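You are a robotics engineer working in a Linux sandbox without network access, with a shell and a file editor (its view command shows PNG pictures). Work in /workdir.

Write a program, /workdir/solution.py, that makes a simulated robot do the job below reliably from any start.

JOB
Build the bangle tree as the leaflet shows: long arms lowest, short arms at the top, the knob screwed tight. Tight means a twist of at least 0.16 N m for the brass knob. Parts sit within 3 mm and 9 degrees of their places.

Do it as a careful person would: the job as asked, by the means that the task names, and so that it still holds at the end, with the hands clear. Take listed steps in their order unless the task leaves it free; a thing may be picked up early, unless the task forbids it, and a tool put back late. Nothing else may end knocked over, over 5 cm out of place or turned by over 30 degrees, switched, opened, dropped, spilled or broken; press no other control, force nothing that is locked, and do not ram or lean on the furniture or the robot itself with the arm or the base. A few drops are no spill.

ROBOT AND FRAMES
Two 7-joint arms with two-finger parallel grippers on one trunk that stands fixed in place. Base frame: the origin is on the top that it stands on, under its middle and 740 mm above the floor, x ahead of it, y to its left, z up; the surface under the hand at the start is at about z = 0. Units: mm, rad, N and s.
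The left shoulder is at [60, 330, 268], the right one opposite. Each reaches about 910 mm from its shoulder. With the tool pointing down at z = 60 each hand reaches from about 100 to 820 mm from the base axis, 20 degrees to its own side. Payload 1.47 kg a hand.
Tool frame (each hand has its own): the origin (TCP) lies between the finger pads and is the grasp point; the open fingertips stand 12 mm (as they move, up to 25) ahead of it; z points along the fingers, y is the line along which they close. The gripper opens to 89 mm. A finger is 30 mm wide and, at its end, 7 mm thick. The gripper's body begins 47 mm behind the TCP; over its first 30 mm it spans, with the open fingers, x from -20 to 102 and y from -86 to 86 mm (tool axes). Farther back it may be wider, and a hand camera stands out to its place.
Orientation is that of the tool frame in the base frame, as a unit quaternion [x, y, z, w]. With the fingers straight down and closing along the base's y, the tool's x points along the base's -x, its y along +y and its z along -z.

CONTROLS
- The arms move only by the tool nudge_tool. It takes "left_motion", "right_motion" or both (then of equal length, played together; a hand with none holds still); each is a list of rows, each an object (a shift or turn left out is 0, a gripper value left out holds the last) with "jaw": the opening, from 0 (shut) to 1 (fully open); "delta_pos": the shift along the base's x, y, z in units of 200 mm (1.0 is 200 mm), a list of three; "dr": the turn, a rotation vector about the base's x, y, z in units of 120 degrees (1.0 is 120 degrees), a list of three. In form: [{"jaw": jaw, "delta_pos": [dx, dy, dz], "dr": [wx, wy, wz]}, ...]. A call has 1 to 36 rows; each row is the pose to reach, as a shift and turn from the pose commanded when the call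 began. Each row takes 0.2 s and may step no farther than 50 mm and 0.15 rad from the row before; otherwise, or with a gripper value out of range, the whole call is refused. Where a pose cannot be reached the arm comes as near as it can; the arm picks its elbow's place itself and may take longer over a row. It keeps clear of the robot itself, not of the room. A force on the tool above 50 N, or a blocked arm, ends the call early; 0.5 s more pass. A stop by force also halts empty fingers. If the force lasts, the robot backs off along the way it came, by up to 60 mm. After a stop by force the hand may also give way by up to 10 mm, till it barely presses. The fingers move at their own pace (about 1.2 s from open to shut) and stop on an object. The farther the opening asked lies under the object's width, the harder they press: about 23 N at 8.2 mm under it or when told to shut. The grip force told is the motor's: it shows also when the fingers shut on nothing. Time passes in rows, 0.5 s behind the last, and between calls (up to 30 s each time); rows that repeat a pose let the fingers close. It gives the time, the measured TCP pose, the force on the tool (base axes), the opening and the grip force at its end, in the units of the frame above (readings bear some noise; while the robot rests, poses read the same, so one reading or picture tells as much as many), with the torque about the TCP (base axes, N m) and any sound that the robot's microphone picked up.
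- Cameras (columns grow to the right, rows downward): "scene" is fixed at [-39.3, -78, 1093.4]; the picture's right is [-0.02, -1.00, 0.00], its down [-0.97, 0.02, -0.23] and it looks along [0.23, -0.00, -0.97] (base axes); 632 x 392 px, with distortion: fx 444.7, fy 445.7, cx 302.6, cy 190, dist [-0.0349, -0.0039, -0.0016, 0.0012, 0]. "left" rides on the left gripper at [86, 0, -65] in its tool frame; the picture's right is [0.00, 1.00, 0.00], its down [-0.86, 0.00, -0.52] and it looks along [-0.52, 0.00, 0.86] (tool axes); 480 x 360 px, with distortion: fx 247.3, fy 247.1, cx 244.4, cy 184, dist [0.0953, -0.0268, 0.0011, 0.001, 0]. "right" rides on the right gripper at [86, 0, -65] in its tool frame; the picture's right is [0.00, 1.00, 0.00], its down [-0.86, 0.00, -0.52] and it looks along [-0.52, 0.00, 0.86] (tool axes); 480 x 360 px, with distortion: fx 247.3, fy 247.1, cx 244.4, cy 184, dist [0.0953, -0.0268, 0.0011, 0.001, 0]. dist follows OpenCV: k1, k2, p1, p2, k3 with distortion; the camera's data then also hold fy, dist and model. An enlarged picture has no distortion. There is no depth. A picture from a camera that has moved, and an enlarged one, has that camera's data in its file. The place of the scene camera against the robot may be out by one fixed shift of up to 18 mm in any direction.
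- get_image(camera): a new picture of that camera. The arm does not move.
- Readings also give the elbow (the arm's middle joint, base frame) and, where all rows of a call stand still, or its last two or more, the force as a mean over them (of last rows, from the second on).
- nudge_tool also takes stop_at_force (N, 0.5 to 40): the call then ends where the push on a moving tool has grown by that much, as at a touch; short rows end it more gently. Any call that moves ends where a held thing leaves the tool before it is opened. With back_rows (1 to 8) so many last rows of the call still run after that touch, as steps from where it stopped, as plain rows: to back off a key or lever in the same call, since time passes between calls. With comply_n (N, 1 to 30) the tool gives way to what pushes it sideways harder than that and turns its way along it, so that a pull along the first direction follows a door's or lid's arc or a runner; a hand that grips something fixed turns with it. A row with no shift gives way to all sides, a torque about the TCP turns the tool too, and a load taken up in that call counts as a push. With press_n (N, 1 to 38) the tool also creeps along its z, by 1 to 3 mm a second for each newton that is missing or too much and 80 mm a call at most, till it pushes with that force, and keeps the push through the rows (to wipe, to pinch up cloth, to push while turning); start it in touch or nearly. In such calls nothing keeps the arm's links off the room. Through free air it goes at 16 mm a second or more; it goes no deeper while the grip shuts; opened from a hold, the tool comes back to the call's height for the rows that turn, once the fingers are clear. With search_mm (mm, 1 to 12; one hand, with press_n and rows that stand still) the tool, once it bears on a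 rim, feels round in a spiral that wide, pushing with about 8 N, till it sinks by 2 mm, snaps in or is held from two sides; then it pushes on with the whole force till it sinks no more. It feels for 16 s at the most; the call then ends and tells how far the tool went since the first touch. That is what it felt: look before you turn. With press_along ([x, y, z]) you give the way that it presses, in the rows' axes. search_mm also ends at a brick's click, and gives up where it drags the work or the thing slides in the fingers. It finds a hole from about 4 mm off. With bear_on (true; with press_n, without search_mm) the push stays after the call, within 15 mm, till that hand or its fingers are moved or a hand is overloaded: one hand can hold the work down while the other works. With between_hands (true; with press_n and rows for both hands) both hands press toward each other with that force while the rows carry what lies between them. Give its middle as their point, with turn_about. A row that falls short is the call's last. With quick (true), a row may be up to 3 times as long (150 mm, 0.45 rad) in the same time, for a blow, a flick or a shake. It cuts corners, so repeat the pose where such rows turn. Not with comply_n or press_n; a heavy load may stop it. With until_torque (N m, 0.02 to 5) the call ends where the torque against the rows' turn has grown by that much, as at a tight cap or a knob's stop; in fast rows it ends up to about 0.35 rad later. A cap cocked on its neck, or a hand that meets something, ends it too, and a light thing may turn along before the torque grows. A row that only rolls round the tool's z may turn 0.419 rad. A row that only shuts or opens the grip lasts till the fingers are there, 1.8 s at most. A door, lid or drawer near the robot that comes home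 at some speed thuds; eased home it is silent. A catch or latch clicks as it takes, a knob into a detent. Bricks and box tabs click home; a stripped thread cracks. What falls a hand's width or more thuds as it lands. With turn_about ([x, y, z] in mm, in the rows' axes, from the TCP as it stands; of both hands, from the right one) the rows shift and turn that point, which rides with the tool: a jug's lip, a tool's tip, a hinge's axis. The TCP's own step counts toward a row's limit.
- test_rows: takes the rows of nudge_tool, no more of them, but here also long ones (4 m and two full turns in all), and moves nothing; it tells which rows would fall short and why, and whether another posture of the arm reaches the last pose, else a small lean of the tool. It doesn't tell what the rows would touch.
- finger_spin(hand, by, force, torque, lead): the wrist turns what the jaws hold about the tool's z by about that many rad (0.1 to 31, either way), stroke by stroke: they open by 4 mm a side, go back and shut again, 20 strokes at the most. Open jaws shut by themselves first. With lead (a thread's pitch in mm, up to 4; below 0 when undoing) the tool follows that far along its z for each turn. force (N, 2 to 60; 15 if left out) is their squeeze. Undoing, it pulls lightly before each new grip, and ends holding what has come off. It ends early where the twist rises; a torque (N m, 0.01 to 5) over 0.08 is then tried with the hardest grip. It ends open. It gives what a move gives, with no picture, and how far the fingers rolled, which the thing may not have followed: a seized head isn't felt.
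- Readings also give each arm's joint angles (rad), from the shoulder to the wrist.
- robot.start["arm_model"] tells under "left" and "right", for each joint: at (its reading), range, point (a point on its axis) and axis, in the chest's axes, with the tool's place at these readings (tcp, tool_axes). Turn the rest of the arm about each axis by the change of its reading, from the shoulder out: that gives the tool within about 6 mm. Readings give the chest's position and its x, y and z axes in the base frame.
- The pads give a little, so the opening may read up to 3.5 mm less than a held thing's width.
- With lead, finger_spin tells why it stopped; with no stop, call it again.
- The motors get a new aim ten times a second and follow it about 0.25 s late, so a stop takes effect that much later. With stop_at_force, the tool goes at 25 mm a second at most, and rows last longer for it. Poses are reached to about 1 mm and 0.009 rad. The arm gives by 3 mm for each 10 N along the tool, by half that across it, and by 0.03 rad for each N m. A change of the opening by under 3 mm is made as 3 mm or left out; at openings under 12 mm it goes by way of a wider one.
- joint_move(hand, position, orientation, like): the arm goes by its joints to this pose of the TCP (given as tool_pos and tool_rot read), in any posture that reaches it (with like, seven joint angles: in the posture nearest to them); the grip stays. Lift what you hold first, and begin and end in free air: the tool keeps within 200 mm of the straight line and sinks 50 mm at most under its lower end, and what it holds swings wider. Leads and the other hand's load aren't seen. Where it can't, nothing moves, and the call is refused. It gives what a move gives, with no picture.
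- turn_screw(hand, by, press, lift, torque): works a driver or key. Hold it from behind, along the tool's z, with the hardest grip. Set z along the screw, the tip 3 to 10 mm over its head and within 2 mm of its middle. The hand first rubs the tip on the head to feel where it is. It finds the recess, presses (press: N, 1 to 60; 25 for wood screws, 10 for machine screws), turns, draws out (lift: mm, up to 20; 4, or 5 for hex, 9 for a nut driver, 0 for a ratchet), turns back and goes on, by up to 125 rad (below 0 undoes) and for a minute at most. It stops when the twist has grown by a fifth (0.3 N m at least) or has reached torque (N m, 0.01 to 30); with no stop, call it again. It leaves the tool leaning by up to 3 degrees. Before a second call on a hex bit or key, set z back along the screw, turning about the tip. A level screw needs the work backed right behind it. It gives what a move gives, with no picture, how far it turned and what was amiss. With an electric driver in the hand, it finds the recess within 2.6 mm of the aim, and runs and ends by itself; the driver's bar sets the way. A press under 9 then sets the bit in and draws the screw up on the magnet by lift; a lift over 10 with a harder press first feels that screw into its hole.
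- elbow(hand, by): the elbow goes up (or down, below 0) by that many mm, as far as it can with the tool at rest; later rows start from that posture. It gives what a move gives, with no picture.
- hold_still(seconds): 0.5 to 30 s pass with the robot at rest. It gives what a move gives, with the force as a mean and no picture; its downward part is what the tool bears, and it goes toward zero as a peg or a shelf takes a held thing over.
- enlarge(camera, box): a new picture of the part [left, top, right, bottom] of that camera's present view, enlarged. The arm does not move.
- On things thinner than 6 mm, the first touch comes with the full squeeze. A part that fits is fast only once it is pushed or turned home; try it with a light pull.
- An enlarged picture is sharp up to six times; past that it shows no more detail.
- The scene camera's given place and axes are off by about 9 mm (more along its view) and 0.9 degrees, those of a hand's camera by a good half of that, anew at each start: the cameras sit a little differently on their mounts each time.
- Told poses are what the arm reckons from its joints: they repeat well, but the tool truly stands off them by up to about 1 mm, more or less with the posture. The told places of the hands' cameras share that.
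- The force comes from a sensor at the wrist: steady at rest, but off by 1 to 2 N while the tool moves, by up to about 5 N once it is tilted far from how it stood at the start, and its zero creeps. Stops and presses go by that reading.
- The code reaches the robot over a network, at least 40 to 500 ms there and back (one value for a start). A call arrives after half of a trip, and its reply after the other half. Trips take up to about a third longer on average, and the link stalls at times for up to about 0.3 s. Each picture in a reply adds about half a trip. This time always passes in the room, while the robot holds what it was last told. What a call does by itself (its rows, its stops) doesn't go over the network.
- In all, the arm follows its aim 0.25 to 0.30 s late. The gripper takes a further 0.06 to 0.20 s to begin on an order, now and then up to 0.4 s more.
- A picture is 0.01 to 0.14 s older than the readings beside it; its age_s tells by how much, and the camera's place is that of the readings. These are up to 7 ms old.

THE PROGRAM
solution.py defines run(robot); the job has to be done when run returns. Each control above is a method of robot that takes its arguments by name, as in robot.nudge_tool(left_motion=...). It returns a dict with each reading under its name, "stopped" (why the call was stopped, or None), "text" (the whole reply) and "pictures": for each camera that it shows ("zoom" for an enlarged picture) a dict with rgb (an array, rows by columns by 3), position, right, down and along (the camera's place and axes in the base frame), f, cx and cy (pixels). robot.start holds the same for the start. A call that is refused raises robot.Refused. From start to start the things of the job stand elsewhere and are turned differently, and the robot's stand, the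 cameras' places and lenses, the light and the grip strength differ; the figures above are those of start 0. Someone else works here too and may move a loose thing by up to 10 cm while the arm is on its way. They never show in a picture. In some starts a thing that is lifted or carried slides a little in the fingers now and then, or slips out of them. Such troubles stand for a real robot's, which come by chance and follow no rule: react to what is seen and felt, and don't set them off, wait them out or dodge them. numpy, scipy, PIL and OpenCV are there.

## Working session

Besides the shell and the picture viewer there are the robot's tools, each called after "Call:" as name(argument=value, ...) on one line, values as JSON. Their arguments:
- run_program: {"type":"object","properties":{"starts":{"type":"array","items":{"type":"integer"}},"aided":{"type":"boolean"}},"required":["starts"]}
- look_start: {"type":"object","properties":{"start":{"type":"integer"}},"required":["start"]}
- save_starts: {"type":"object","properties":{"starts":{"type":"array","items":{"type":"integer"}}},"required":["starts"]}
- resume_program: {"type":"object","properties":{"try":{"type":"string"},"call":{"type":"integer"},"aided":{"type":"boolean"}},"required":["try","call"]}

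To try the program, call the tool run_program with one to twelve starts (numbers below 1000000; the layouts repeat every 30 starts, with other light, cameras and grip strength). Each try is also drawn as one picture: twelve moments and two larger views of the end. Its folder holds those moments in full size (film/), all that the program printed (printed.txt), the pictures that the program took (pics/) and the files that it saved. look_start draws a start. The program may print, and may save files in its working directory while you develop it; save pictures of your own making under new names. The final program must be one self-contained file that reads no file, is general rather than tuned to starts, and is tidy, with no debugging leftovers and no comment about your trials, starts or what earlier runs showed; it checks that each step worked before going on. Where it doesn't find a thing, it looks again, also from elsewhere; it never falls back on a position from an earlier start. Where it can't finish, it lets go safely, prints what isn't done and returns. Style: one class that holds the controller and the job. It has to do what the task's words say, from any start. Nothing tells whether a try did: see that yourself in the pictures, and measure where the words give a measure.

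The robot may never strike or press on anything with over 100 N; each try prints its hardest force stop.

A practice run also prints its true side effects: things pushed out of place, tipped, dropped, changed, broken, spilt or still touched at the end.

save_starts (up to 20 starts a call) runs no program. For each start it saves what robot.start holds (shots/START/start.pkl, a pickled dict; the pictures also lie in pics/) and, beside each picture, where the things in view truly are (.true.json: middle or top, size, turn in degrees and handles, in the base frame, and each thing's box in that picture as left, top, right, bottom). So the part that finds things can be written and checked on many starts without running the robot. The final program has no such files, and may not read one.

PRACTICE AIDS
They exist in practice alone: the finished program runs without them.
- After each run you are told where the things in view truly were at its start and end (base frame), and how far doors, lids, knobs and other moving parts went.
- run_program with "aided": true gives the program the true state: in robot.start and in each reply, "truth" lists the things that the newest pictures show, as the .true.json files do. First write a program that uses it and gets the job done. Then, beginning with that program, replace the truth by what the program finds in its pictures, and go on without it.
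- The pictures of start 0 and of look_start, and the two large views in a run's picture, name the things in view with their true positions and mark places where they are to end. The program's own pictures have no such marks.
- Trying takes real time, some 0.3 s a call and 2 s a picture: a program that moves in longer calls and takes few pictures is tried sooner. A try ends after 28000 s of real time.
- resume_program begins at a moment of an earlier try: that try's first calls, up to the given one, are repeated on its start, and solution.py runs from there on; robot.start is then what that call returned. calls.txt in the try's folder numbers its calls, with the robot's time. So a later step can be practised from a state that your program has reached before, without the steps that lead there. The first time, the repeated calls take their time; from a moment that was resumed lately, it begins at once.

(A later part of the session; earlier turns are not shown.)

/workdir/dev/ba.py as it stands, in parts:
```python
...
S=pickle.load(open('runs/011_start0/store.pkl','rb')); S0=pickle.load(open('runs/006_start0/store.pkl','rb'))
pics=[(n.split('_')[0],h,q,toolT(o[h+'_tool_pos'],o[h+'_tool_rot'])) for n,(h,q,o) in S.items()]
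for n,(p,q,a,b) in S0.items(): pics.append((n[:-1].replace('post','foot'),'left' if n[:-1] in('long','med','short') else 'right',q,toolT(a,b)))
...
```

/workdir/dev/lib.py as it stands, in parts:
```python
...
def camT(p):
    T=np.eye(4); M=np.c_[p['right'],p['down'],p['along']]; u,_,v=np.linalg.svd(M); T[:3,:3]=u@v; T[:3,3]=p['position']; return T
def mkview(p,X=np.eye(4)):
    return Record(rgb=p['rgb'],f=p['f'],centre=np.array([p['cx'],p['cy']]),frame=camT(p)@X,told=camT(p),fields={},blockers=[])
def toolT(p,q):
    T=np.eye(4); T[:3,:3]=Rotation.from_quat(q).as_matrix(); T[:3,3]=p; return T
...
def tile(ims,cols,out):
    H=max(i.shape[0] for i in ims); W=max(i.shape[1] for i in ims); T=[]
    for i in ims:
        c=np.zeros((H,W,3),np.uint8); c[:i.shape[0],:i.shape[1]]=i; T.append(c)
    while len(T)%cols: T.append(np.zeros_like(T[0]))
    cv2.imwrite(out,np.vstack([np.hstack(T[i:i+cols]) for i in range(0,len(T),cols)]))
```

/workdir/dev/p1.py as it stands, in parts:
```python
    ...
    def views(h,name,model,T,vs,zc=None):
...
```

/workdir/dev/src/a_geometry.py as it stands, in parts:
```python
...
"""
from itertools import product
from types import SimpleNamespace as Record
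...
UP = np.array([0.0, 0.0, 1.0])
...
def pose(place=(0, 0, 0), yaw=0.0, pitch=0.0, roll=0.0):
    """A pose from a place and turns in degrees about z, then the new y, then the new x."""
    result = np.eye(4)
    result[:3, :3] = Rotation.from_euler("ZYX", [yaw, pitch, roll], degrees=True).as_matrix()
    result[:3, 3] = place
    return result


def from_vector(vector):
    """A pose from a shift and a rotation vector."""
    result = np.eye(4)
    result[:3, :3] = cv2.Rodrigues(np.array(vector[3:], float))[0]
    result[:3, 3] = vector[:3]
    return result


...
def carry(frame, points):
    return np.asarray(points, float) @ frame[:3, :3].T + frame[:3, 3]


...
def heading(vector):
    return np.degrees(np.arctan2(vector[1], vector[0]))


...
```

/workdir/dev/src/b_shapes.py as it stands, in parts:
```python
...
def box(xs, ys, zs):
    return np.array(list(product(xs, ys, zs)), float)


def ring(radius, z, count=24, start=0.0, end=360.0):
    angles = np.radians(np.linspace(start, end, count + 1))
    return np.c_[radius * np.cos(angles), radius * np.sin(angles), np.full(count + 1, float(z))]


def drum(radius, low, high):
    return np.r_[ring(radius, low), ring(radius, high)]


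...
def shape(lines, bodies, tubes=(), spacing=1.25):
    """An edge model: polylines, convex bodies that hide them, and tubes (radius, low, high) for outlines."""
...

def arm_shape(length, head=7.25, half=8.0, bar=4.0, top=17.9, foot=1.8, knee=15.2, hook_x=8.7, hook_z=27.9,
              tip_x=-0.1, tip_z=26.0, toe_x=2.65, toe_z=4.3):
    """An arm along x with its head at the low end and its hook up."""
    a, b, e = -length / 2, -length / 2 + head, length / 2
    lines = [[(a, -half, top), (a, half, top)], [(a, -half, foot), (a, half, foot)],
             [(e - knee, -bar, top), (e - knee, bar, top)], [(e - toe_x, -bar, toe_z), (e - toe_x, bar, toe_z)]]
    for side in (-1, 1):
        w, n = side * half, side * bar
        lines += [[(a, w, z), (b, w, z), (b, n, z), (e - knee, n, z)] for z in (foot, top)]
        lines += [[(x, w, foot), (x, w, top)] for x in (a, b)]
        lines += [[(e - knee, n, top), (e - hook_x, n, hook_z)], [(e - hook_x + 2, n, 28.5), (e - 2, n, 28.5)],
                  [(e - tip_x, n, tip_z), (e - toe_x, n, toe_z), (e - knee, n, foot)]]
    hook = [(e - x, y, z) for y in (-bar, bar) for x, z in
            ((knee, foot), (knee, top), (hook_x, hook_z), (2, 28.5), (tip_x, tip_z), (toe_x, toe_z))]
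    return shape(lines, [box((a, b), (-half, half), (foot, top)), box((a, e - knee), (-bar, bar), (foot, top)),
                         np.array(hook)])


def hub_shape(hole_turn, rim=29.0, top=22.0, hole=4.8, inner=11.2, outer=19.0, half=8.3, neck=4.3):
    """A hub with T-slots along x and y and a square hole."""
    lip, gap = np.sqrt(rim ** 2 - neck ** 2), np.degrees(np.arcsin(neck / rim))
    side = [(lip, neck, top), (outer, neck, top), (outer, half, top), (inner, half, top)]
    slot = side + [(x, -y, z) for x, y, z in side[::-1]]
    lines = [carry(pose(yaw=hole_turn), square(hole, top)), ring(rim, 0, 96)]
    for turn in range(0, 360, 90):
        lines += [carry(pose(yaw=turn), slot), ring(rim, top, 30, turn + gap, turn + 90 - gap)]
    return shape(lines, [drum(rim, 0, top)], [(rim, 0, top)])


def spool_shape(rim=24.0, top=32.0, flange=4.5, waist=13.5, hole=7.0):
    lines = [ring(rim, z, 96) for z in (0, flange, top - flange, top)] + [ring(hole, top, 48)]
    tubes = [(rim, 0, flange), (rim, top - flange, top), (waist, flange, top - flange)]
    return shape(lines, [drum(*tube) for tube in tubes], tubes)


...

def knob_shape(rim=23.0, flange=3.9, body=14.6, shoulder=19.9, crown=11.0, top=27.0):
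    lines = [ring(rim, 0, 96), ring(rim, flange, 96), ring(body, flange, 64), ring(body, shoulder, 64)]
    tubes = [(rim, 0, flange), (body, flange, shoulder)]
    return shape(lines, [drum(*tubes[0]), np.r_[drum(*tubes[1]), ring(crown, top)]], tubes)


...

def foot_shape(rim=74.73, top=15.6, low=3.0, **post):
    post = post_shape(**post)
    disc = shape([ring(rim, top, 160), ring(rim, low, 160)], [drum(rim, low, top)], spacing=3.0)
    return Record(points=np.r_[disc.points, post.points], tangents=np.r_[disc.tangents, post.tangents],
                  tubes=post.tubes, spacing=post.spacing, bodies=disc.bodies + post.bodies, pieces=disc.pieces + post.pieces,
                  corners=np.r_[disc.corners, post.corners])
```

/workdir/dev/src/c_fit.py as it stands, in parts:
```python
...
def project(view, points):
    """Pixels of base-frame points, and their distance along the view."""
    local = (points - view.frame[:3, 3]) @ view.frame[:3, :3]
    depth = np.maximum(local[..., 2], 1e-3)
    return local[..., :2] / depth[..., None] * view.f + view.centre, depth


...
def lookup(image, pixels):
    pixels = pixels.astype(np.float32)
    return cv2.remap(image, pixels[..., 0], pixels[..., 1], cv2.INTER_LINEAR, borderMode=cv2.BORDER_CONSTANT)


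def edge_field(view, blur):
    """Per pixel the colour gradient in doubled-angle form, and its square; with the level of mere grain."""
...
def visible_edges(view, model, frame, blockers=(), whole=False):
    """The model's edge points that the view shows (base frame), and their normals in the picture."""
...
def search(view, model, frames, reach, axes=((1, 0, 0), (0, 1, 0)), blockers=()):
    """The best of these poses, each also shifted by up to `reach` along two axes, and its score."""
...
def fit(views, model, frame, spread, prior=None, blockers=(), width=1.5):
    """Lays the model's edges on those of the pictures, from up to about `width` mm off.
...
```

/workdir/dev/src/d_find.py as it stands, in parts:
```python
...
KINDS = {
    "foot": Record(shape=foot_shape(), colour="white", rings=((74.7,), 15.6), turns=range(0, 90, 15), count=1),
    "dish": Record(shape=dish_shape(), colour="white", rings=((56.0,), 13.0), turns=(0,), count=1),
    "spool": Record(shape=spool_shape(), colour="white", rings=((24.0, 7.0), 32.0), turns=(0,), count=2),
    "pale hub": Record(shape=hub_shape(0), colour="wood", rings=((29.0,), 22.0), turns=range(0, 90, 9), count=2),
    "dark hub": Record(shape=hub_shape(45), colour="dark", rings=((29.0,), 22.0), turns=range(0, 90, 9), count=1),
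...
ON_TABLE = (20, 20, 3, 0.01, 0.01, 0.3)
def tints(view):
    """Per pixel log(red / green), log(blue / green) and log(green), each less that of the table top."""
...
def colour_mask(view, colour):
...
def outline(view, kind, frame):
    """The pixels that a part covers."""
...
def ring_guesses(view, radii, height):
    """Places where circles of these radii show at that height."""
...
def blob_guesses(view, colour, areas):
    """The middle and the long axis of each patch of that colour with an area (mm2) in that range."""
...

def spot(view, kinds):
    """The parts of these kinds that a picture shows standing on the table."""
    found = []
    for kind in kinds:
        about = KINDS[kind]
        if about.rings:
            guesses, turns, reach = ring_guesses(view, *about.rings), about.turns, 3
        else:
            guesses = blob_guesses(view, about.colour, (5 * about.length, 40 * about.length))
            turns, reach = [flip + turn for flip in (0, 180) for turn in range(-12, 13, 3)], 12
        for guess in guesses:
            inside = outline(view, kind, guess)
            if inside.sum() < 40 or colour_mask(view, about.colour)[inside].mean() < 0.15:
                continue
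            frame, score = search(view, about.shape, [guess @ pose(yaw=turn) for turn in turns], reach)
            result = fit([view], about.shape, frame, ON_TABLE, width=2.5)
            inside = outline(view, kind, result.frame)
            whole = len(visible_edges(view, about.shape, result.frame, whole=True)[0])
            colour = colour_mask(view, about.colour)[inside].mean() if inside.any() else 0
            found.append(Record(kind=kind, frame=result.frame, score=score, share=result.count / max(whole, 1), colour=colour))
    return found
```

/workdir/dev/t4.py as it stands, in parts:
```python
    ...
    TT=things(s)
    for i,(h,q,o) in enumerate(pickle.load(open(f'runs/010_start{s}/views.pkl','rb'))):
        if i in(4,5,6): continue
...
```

View /workdir/pics/a.png

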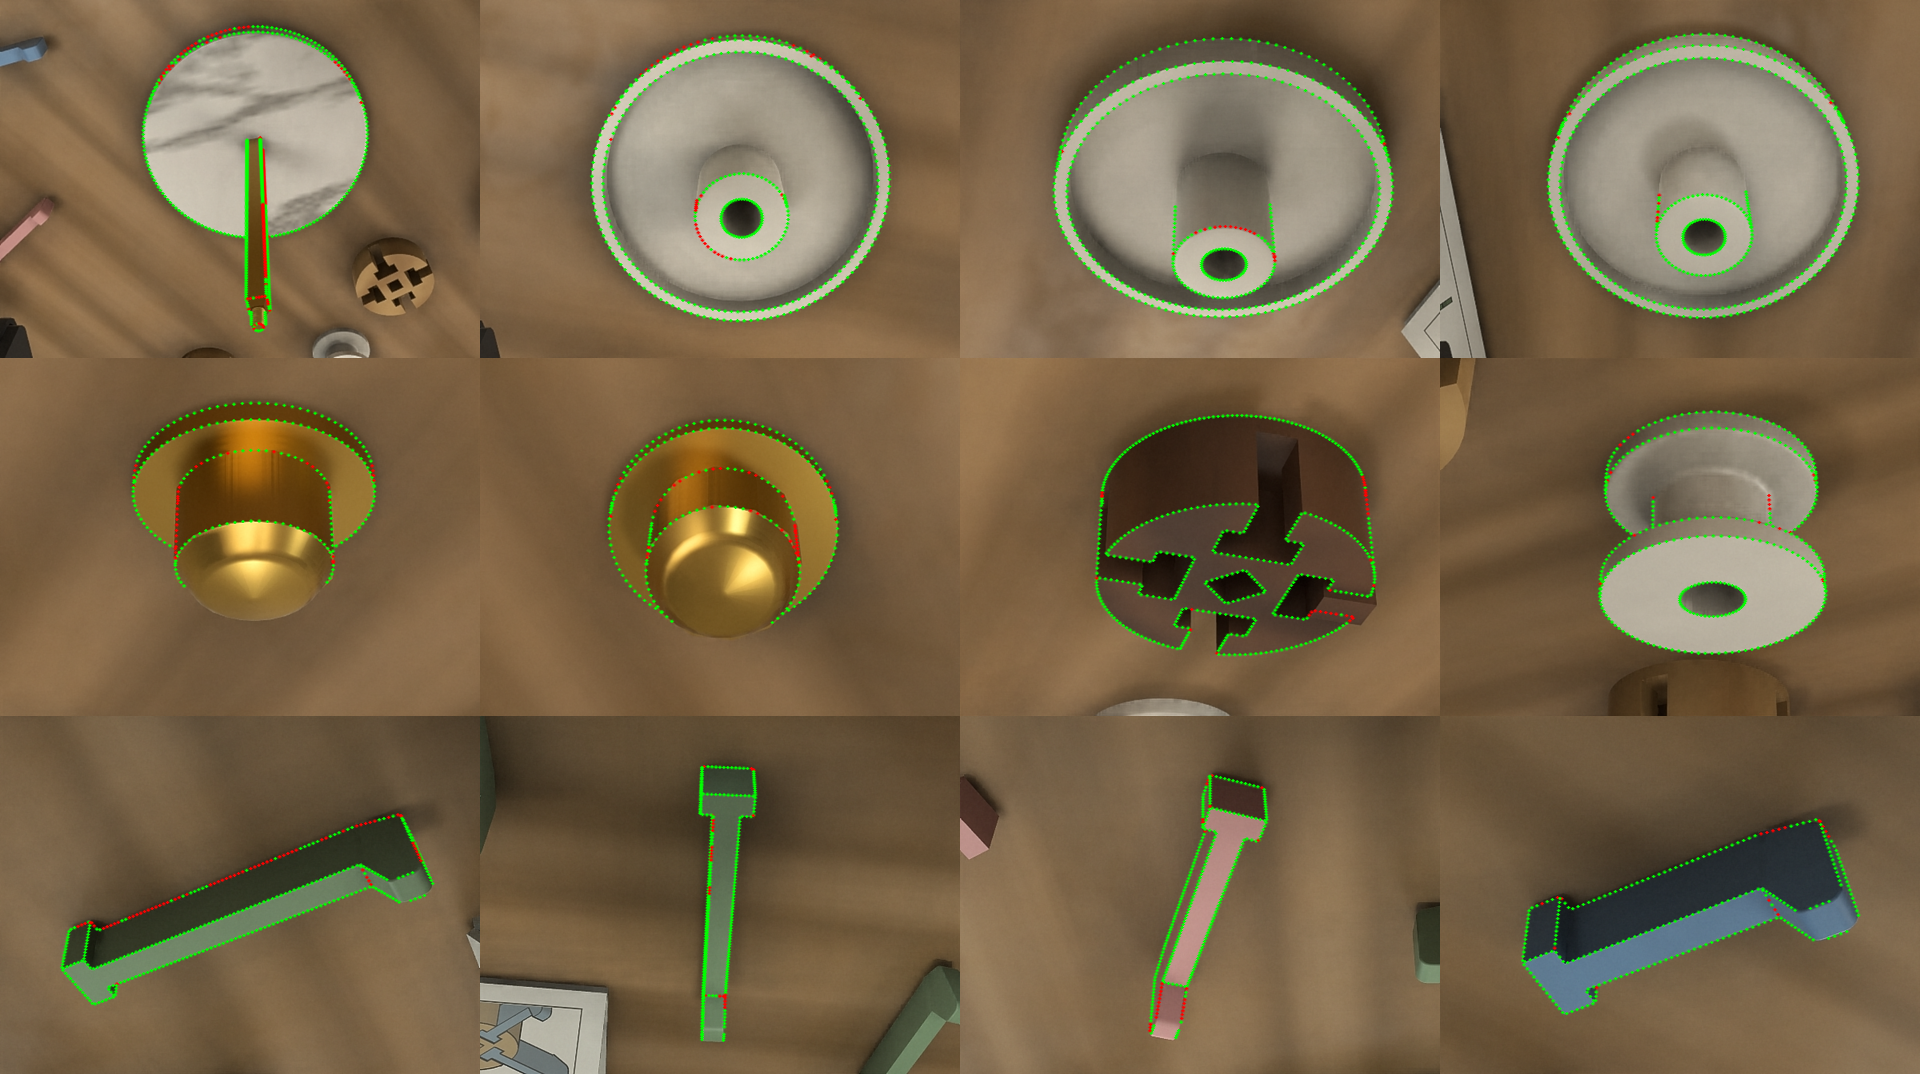

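```bash
cd /workdir && sed -i 's/inner=11.2, outer=19.0/inner=11.1, outer=18.9/; s/waist=13.5/waist=13.1/; s/knee=15.2/knee=15.35/; s/flange=3.9, body=14.6, shoulder=19.9/flange=3.9, body=14.55, shoulder=19.8/; s/rim=74.73, top=15.6, low=3.0/rim=74.68, top=15.7, low=3.1/' dev/src/b_shapes.py && python3 - <<'EOF'
import pickle,numpy as np
rows=pickle.load(open('/tmp/rows.pkl','rb'))
for k in dict.fromkeys(r[0] for r in rows):
    T=np.array([r[2:5] for r in rows if r[0]==k and r[1]]); F=[r for r in rows if r[0]==k and not r[1]]
    print(k,len(T),len(F))
    if len(T): print('   true p5/p25/p50',np.percentile(T,[5,25,50],axis=0).round(2).tolist())
    F.sort(key=lambda r:-r[2]*r[3]*min(r[4],.6))
    print('   false',[(float(r[2]),float(r[3]),float(r[4]),r[5],r[6],[int(x) for x in r[7]],r[8]) for r in (F[:3]+F[len(F)//4:len(F)//4+1]+F[len(F)//2:len(F)//2+1] if k in('knob','short arm') else F[:4])])
EOF
```

```text
foot 30 170
   true p5/p25/p50 [[0.75, 0.11, 0.86], [0.81, 0.16, 0.89], [0.86, 0.54, 0.94]]
   false [(0.38, 0.35, 0.58, 4, 2, [418, -135], 0), (0.43, 0.47, 0.34, 7, 7, [812, 335], 0), (0.3, 0.38, 0.98, 0, 9, [824, 51], 0), (0.32, 0.35, 0.6, 7, 0, [421, -549], 0)]
dish 27 233
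   true p5/p25/p50 [[0.7, 0.23, 0.9], [0.78, 0.46, 0.95], [0.81, 0.8, 0.97]]
   false [(0.42, 0.4, 0.92, 19, 1, [674, -325], 0), (0.37, 0.42, 0.95, 0, 3, [673, -81], 0), (0.37, 0.41, 0.83, 4, 9, [671, 42], 0), (0.72, 0.19, 0.84, 0, 8, [80, -300], 0)]
spool 32 168
   true p5/p25/p50 [[0.79, 0.55, 0.87], [0.86, 0.83, 0.94], [0.89, 0.92, 0.94]]
   false [(0.92, 0.86, 0.97, 9, 0, [427, -667], 0), (0.8, 0.91, 1.0, 7, 7, [323, 236], 0), (0.8, 0.88, 0.96, 9, 1, [423, -670], 0), (0.79, 0.88, 1.0, 19, 7, [326, 226], 0)]
pale hub 22 130
   true p5/p25/p50 [[0.38, 0.34, 0.58], [0.56, 0.69, 0.64], [0.6, 0.74, 0.71]]
   false [(0.67, 0.79, 0.57, 19, 1, [131, -594], 0), (0.63, 0.77, 0.61, 9, 1, [207, -653], 0), (0.63, 0.73, 0.66, 19, 0, [132, -596], 0), (0.58, 0.72, 0.77, 9, 0, [212, -652], 0)]
dark hub 13 103
   true p5/p25/p50 [[0.36, 0.31, 0.31], [0.41, 0.39, 0.52], [0.54, 0.7, 0.64]]
   false [(0.38, 0.38, 0.74, 12, 0, [142, -670], -26), (0.36, 0.38, 0.99, 19, 8, [323, 340], 0), (0.35, 0.39, 0.77, 12, 7, [238, 320], 0), (0.37, 0.34, 0.79, 7, 7, [243, 328], 0)]
knob 0 31
   false [(0.82, 0.87, 0.62, 19, 0, [418, -719], 0), (0.8, 0.85, 0.65, 4, 1, [558, -333], 0), (0.78, 0.82, 0.84, 9, 0, [335, -663], 0), (0.66, 0.81, 0.85, 4, 3, [555, -334], 0), (0.62, 0.64, 0.94, 7, 1, [593, -636], 0)]
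medium arm 78 92
   true p5/p25/p50 [[0.58, 0.54, 0.59], [0.65, 0.65, 0.74], [0.68, 0.74, 0.8]]
   false [(0.49, 0.61, 0.44, 12, 0, [420, -832], 0), (0.4, 0.6, 0.5, 7, 0, [354, -833], 0), (0.48, 0.66, 0.35, 19, 0, [358, -878], 0), (0.53, 0.45, 0.44, 0, 0, [366, -699], 0)]
long arm 106 21
   true p5/p25/p50 [[0.6, 0.55, 0.43], [0.67, 0.7, 0.59], [0.7, 0.8, 0.68]]
   false [(0.69, 0.81, 0.65, 7, 3, [477, -103], 179), (0.69, 0.78, 0.73, 7, 1, [453, -279], 180), (0.64, 0.78, 0.65, 0, 7, [531, 246], 180), (0.57, 0.46, 0.37, 4, 1, [397, -1002], 0)]
short arm 19 55
   true p5/p25/p50 [[0.57, 0.39, 0.55], [0.6, 0.6, 0.6], [0.64, 0.7, 0.62]]
   false [(0.76, 0.88, 0.68, 0, 9, [357, 147], 0), (0.76, 0.87, 0.69, 0, 8, [353, 145], 0), (0.72, 0.84, 0.7, 12, 3, [337, 80], 0), (0.68, 0.75, 0.7, 0, 2, [236, 206], 0), (0.65, 0.6, 0.63, 0, 7, [353, 154], 0)]
```

```bash
cd /workdir && cat > dev/t5.py <<'EOF'
from lib import *
# leaflet plane by photo-consistency between the views of one start
from scipy.optimize import minimize
for s,(i,j),(x0,y0) in ((9,(0,1),(560,-400)),(12,(1,0),(520,-350)),(4,(2,7),(560,40)),(0,(3,9),(560,-50))):
    V=pickle.load(open(f'runs/010_start{s}/views.pkl','rb')); a,b=mkview(V[i][1]),mkview(V[j][1])
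    g=lambda v:cv2.GaussianBlur(np.log(v.rgb.astype(np.float32).mean(2)+10),(0,0),1.5)-cv2.GaussianBlur(np.log(v.rgb.astype(np.float32).mean(2)+10),(0,0),6)
    ga,gb=g(a),g(b); U,W=np.meshgrid(np.arange(10,150,2.),np.arange(-120,120,2.)); best=[]
    for x in range(440,640,4):
      for sl in range(30,85,3):
        P=np.dstack([x+U*np.cos(np.radians(sl)),y0+W,U*np.sin(np.radians(sl))]); A,B=lookup(ga,project(a,P)[0]),lookup(gb,project(b,P)[0])
        best.append(((A*B).sum()/np.sqrt((A*A).sum()*(B*B).sum()+1e-9),x,sl))
    print(s,[np.round(b,2).tolist() for b in sorted(best)[::-1][:3]])
S=pickle.load(open('runs/007_start0/store.pkl','rb')); print(list(S)); ims=[]
X={'right':from_vector(np.r_[-4.43,2.66,-6.76,np.radians([.44,-.61,.32])]),'left':from_vector(np.r_[.26,-2.02,-11.41,np.radians([.26,-.43,-.2])])}
for n in ('g0_0.09','g0_0.3','g0_0.65','g0_1','g-90_0.3','g-90_1'):
    p,q,o=S[n]; h=min(('left','right'),key=lambda h:norm(np.array(o[h+'_tool_pos'])-q['position'])); oh='left' if h=='right' else 'right'
    v=mkview(q,X[h]); T=toolT(o[oh+'_tool_pos'],o[oh+'_tool_rot']); eye=carry(inv(T),v.frame[:3,3]); ax=1 if abs(eye[0])>abs(eye[1]) else 0
    A,Z=np.meshgrid(np.arange(-115,115,.5),np.arange(-160,30,.5)); P=np.zeros((*A.shape,3)); P[...,ax]=A; P[...,2]=Z
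    im=np.ascontiguousarray(lookup(v.rgb,project(v,carry(T,P))[0])[:,:,::-1]); im=(255*(im/255.)**.6).astype(np.uint8)
    for t in range(-100,101,20): cv2.line(im,((t+115)*2,0),((t+115)*2,380),(0,200,255),1); cv2.putText(im,str(t),((t+115)*2,10),0,.35,(0,0,255))
    for t in range(-140,30,20): cv2.line(im,(0,(t+160)*2),(460,(t+160)*2),(0,200,255),1); cv2.putText(im,str(t),(0,(t+160)*2),0,.35,(0,0,255))
    cv2.putText(im,f"{n} {o[oh+'_opening']} eye{eye.round()}",(30,372),0,.45,(255,0,0)); ims.append(im)
tile(ims,3,'pics/a.png')
EOF
python3 dev/t5.py
```

```text
9 [[0.49, 520.0, 63.0], [0.49, 516.0, 60.0], [0.47, 508.0, 57.0]]
12 [[0.86, 500.0, 54.0], [0.85, 496.0, 51.0], [0.85, 504.0, 54.0]]
4 [[0.29, 508.0, 84.0], [0.27, 448.0, 84.0], [0.27, 472.0, 69.0]]
0 [[0.83, 524.0, 63.0], [0.82, 528.0, 66.0], [0.82, 520.0, 63.0]]
['g0_1', 'gz0_1', 'g0_0.65', 'g0_0.3', 'g0_0.09', 'gz0_0.09', 'g-90_1', 'gz-90_1', 'g-90_0.65', 'g-90_0.3', 'g-90_0.09', 'gz-90_0.09', 'gz0_0']
```

View /workdir/pics/a.png

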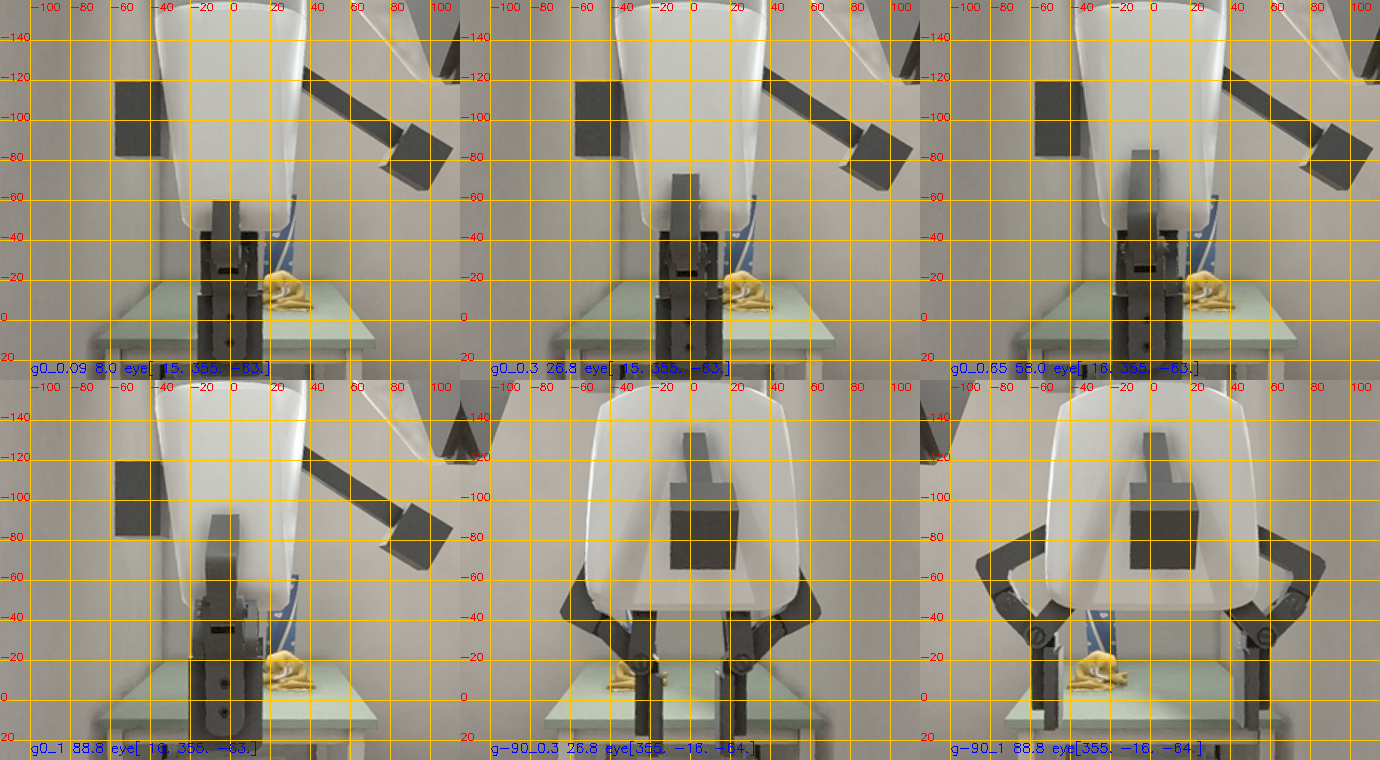

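```bash
cd /workdir && python3 - <<'EOF'
p='/workdir/dev/src/d_find.py'
s=open(p).read()
a=s.index("def spot(")
s=s[:a]+'''def looks_right(view, kind, frame):
    """Whether the picture has the part's colour there, and for a spool its dark bore."""
    inside = outline(view, kind, frame)
    if inside.sum() < 40 or colour_mask(view, KINDS[kind].colour)[inside].mean() < 0.3:
        return False
    if kind != "spool":
        return True
    bore, face = (np.median(lookup(tints(view)[..., 2], project(view, carry(frame, ring(radius, 32)))[0][None]))
                  for radius in (3, 16))
    return bore < face - 0.15


def spot(view, kinds):
    """The parts of these kinds that a picture shows standing on the table."""
    found = []
    for kind in kinds:
        about = KINDS[kind]
        if about.rings:
            guesses, turns, reach = ring_guesses(view, *about.rings), about.turns, 3
        else:
            guesses = blob_guesses(view, about.colour, (5 * about.length, 40 * about.length))
            turns, reach = [flip + turn for flip in (0, 180) for turn in range(-12, 13, 3)], 12
        for guess in guesses:
            inside = outline(view, kind, guess)
            if inside.sum() < 40 or colour_mask(view, about.colour)[inside].mean() < 0.15:
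                continue
            frame, score = search(view, about.shape, [guess @ pose(yaw=turn) for turn in turns], reach)
            result = fit([view], about.shape, frame, ON_TABLE, width=2.5)
            share = result.count / max(len(visible_edges(view, about.shape, result.frame, whole=True)[0]), 1)
            if score > 0.45 and share > 0.45 and looks_right(view, kind, result.frame):
                found.append(Record(kind=kind, frame=levelled(result.frame), merit=score * share))
    return found


def levelled(frame):
    return pose((*frame[:2, 3], 0), heading(frame[:, 0]))


def merge(sightings):
    """One part for each cluster of sightings, the most convincing first."""
    parts = []
    for seen in sorted(sightings, key=lambda seen: -seen.merit):
        same = [part for part in parts if norm(part.frame[:2, 3] - seen.frame[:2, 3]) < 25]
        if not same:
            parts.append(Record(**vars(seen)))
        elif same[0].kind == seen.kind:
            same[0].merit += 0.3 * seen.merit
    return sorted(parts, key=lambda part: -part.merit)


'''
open(p,'w').write(s)
EOF
cat > dev/src/f_room.py <<'EOF'
# ------------------------------------------------------------------ what stands in the way

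CELL, ORIGIN, GRID = 2.0, np.array([-240.0, -1260.0]), (570, 1050)
MARGINS = (2, 4, 8, 14)


def cells(points):
    index = np.round((points[..., :2] - ORIGIN) / CELL).astype(int).clip(0, np.array(GRID) - 1)
    return index[..., 0], index[..., 1]


def disc(radius):
    x, y = np.mgrid[-radius:radius + 1, -radius:radius + 1]
    return (np.hypot(x, y) <= radius + 0.3).astype(np.uint8)


def stamp(bodies):
    """A map of heights under convex bodies given by their corners."""
    heights = np.zeros(GRID, np.float32)
    for corners in sorted(bodies, key=lambda corners: corners[:, 2].max()):
        pixels = np.round((corners[:, 1::-1] - ORIGIN[::-1]) / CELL * 8).astype(np.int32)
        cv2.fillConvexPoly(heights, cv2.convexHull(pixels), float(corners[:, 2].max()), shift=3)
    return heights


def bare_table(view):
    red, blue, _ = np.moveaxis(tints(view), 2, 0)
    wood = (np.abs(red) < 0.13) & (blue > -0.16) & (blue < 0.17)
    return wood & (edge_field(view, 0.8)[0][..., 2] < 0.003)


def carve(views, parts):
    """Heights of all that is no part of the job, and where there is table. Space is free where some view saw through it."""
    step, levels = 3, np.arange(0, 301, 15.0)
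    xs, ys = (ORIGIN[i] + CELL * (np.arange(GRID[i] // step) * step + 1) for i in (0, 1))
    grid = np.stack([*np.meshgrid(xs, ys, indexing="ij"), np.zeros((len(xs), len(ys)))], -1)
    free = np.zeros((len(levels), len(xs), len(ys)), bool)
    for view in views:
        known = np.any([outline(view, part.kind, part.frame) for part in parts], 0).astype(np.uint8)
        clear = cv2.morphologyEx(bare_table(view) | cv2.dilate(known, disc(5)), cv2.MORPH_OPEN, disc(2))
        for free_here, level in zip(free, levels):
            free_here |= lookup(clear.astype(np.float32), project(view, grid + level * UP)[0]) > 0.9
    heights = np.where(free.any(0), levels[free.argmax(0)], levels[-1]).astype(np.float32)
    _, labels, sizes, _ = cv2.connectedComponentsWithStats(cv2.morphologyEx(free[0].astype(np.uint8), cv2.MORPH_OPEN, disc(2)))
    top = np.argwhere(np.isin(labels, 1 + np.flatnonzero(sizes[1:, cv2.CC_STAT_AREA] > 1500)))
    table = cv2.fillConvexPoly(np.zeros(heights.shape, np.uint8), cv2.convexHull(top[:, ::-1].astype(np.int32)), 1) > 0
    heights[~table & (grid[..., 0] < xs[top[:, 0].max()])] = 0
    covered = (heights > 0).astype(np.uint8)
    large = cv2.dilate(cv2.morphologyEx(covered, cv2.MORPH_OPEN, disc(11)), disc(3)) > 0
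    slope = 2.0 * step * CELL * cv2.distanceTransform(covered, cv2.DIST_L2, 3)
    heights = np.minimum(heights, np.where(large, slope, 110))
    return [cv2.resize(layer.astype(np.float32), GRID[::-1], interpolation=cv2.INTER_NEAREST)
            for layer in (heights, table & (heights == 0))]


def tip_lead(opening):
    """How far the fingertips stand ahead of the grasp point."""
    return np.interp(opening, (0, 8, 27, 58, 89), (24.0, 24.2, 23.8, 20.5, 11.6))


def finger_bodies(opening):
    """The two fingers as convex bodies in the tool frame: pad, backing and linkage."""
    inner, tip = opening / 2, tip_lead(opening)
    knee_y, knee_z = (np.interp(opening, (8, 27, 58, 89), values) for values in ((56, 64, 76, 87), (-38, -43, -54, -69)))
    finger = [box((-15.5, 15.5), (inner, inner + 7), (tip - 41, tip)),
              box((-8, 8), (inner + 7, inner + 13.5), (tip - 45, tip - 10)),
              box((-16, 16), (inner + 1, inner + 18), (tip - 37, -47)),
              np.r_[box((-8, 8), (inner + 12,), (tip - 36,)), box((-8, 8), (40, knee_y), (knee_z + 3, knee_z - 15))]]
    return finger + [corners * (1, -1, 1) for corners in finger]


HAND_BODIES = [
    np.r_[box((-26, 26), (-50, 50), (-47,)), box((-37, 37), (-53, 53), (-150,))],
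    box((-58, -30), (-25, 25), (-120, -82)),
    np.r_[box((35,), (-6, 6), (-128, -119)), box((82,), (-6, 6), (-97, -86))],
    np.array([(x, y, z) for y in (-14, 14) for x, z in ((75, -77), (98, -65), (110, -86), (92, -98))], float),
    drum(45, -200, -150),
]


def skin(bodies, spacing):
    """Points all over the surface of convex bodies."""
    points = []
    for corners in bodies:
        for a, b, c in corners[ConvexHull(corners).simplices]:
            count = int(max(norm(a - b), norm(b - c), norm(c - a)) / spacing) + 2
            u, v = np.tril_indices(count + 1)
            points.append(a + np.outer(u, b - a) / count + np.outer(v, c - b) / count)
    points = np.vstack(points)
    return points[np.unique(np.round(points / spacing * 1.3), axis=0, return_index=True)[1]]


@lru_cache(None)
def tool_skin(opening):
    return np.r_[skin(finger_bodies(opening), 4), skin(HAND_BODIES, 7), skin([drum(115, -290, -205)], 22)]


def clearance(maps, points):
    """The widest of the margins that the points keep from everything, or 0."""
    index, kept = cells(points), 0
    for margin, heights in zip(MARGINS, maps):
        if (points[:, 2] < heights[index]).any():
            break
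        kept = margin
    return kept


EOF
sed -i 's/^from itertools import product/from functools import lru_cache\nfrom itertools import product/' dev/src/a_geometry.py
cat > dev/t6.py <<'EOF'
from lib import *
def showmap(H,table,parts):
    im=cv2.applyColorMap((np.sqrt(H/300).clip(0,1)*255).astype(np.uint8),cv2.COLORMAP_JET); im[H==0]=90; im[table>0]=255
    S=stamp([carry(p.frame,c) for p in parts for c in KINDS[p.kind].shape.pieces]); im[S>0]=(0,0,0)
    return np.ascontiguousarray(im[::-1,::-1][60:500,150:950])
if __name__=='__main__':
  ims=[]
  for s in (0,4,9,12):
    V=[mkview(q) for i,(h,q,o) in enumerate(pickle.load(open(f'runs/010_start{s}/views.pkl','rb'))) if i not in(4,5,6)]
    parts=merge([c for v in V for c in spot(v,KINDS)]); t=time.time()
    print(s,{k:[round(float(p.merit),1) for p in parts if p.kind==k] for k in KINDS})
    H,table=carve(V,parts); print(time.time()-t); ims.append(showmap(H,table,parts))
  ims+=[np.hstack([V[i].rgb[:,:400,::-1]//2+(bare_table(V[i])*127).astype(np.uint8)[:,:400,None] for i in j]) for j in((1,2),(4,5))]
  tile(ims,2,'pics/a.png'); t=time.time(); print(tool_skin(22).shape,time.time()-t)
EOF
python3 dev/t6.py
```

```text
0 {'foot': [1.2], 'dish': [1.6], 'spool': [1.5, 1.1], 'pale hub': [1.0, 0.7], 'dark hub': [0.6], 'knob': [1.1], 'long arm': [1.3, 1.3, 1.0, 1.0], 'medium arm': [1.1, 0.9, 0.7, 0.5, 0.2], 'short arm': [1.2, 0.7, 0.6, 0.5]}
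0.6486470699310303
4 {'foot': [1.3], 'dish': [1.5], 'spool': [1.8, 1.1], 'pale hub': [0.6, 0.5], 'dark hub': [0.5], 'knob': [1.3], 'long arm': [1.2, 1.2, 0.9, 0.9, 0.3], 'medium arm': [0.9, 0.7, 0.7, 0.7], 'short arm': [0.9, 0.9, 0.4]}
0.46134138107299805
9 {'foot': [0.6], 'dish': [0.9], 'spool': [1.2, 1.0], 'pale hub': [0.8, 0.6], 'dark hub': [0.5], 'knob': [0.8], 'long arm': [1.1, 1.0, 1.0, 0.9], 'medium arm': [1.3, 1.3, 0.5], 'short arm': [0.7, 0.6, 0.6]}
0.3963608741760254
12 {'foot': [1.3], 'dish': [1.1], 'spool': [1.2, 1.1], 'pale hub': [0.5, 0.4], 'dark hub': [0.5], 'knob': [0.7], 'long arm': [1.5, 1.3, 1.2, 1.0], 'medium arm': [1.2, 1.1, 0.8, 0.8, 0.3], 'short arm': [1.1, 0.7, 0.6, 0.5]}
0.39807629585266113
(5887, 3) 0.027437210083007812
```

View /workdir/pics/a.png

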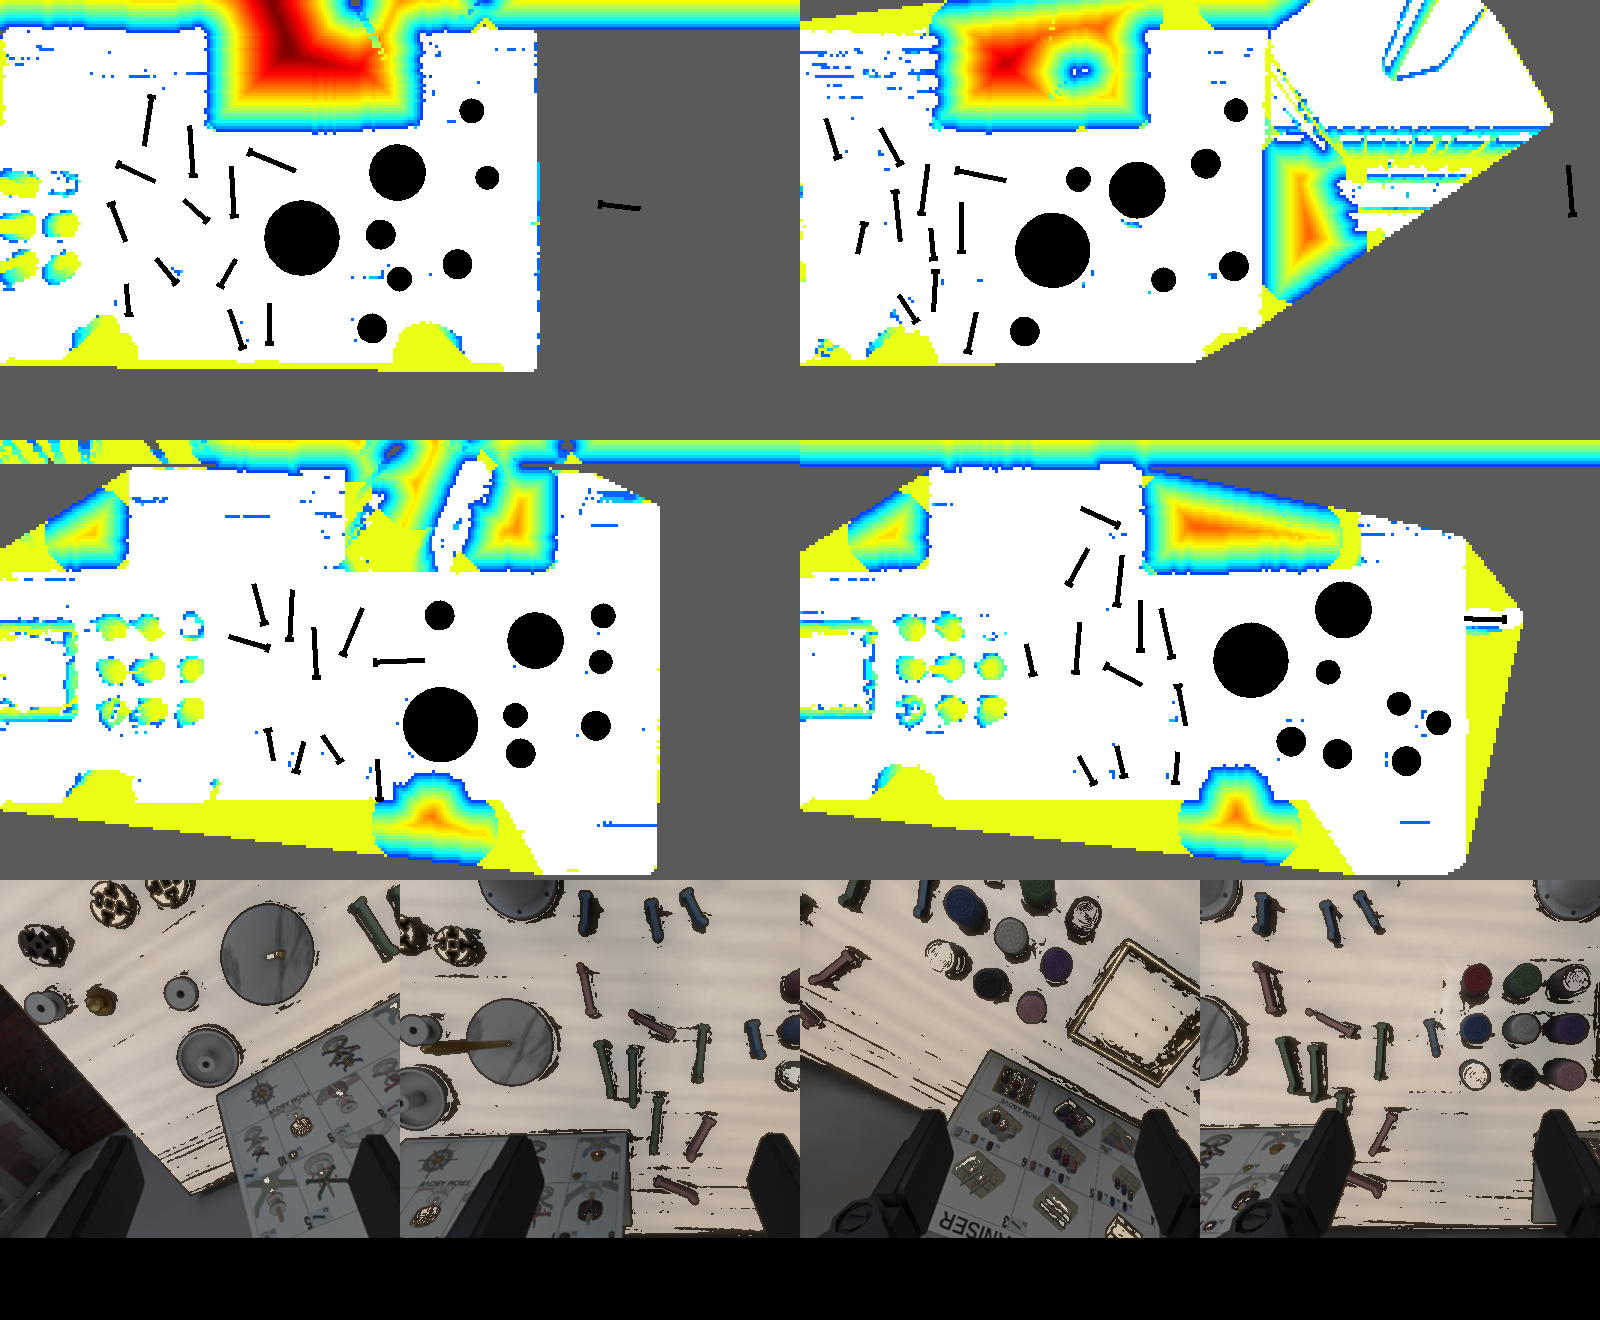

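```bash
cd /workdir && cat > dev/t7.py <<'EOF'
from lib import *
ims=[]
for s,i in ((4,0),(4,7),(9,0),(9,7),(0,7),(12,8)):
    v=mkview(pickle.load(open(f'runs/010_start{s}/views.pkl','rb'))[i][1]); t=tints(v); g=edge_field(v,0.8)[0][...,2]
    a=np.dstack([128+t[...,1]*400,128+t[...,2]*100,128+t[...,0]*400]).clip(0,255).astype(np.uint8)
    b=cv2.applyColorMap((np.sqrt(g/0.006).clip(0,1)*255).astype(np.uint8),cv2.COLORMAP_JET)
    ims.append(cv2.resize(np.vstack([v.rgb[:,:,::-1],a,b]),None,fx=.66,fy=.66,interpolation=cv2.INTER_AREA))
    lg=np.log(cv2.GaussianBlur(v.rgb.astype(np.float32),(0,0),.8)+4); print(s,i,(np.array([lg[9,9,0]-lg[9,9,1],lg[9,9,2]-lg[9,9,1],lg[9,9,1]])-t[9,9]))
tile(ims,6,'pics/a.png')
EOF
python3 dev/t7.py
```

```text
4 0 [ 0.14 -0.08  4.64]
4 7 [ 0.2  -0.28  4.63]
9 0 [ 0.27 -0.36  5.06]
9 7 [ 0.23 -0.37  4.6 ]
0 7 [ 0.21 -0.34  4.65]
12 8 [ 0.19 -0.27  4.68]
```

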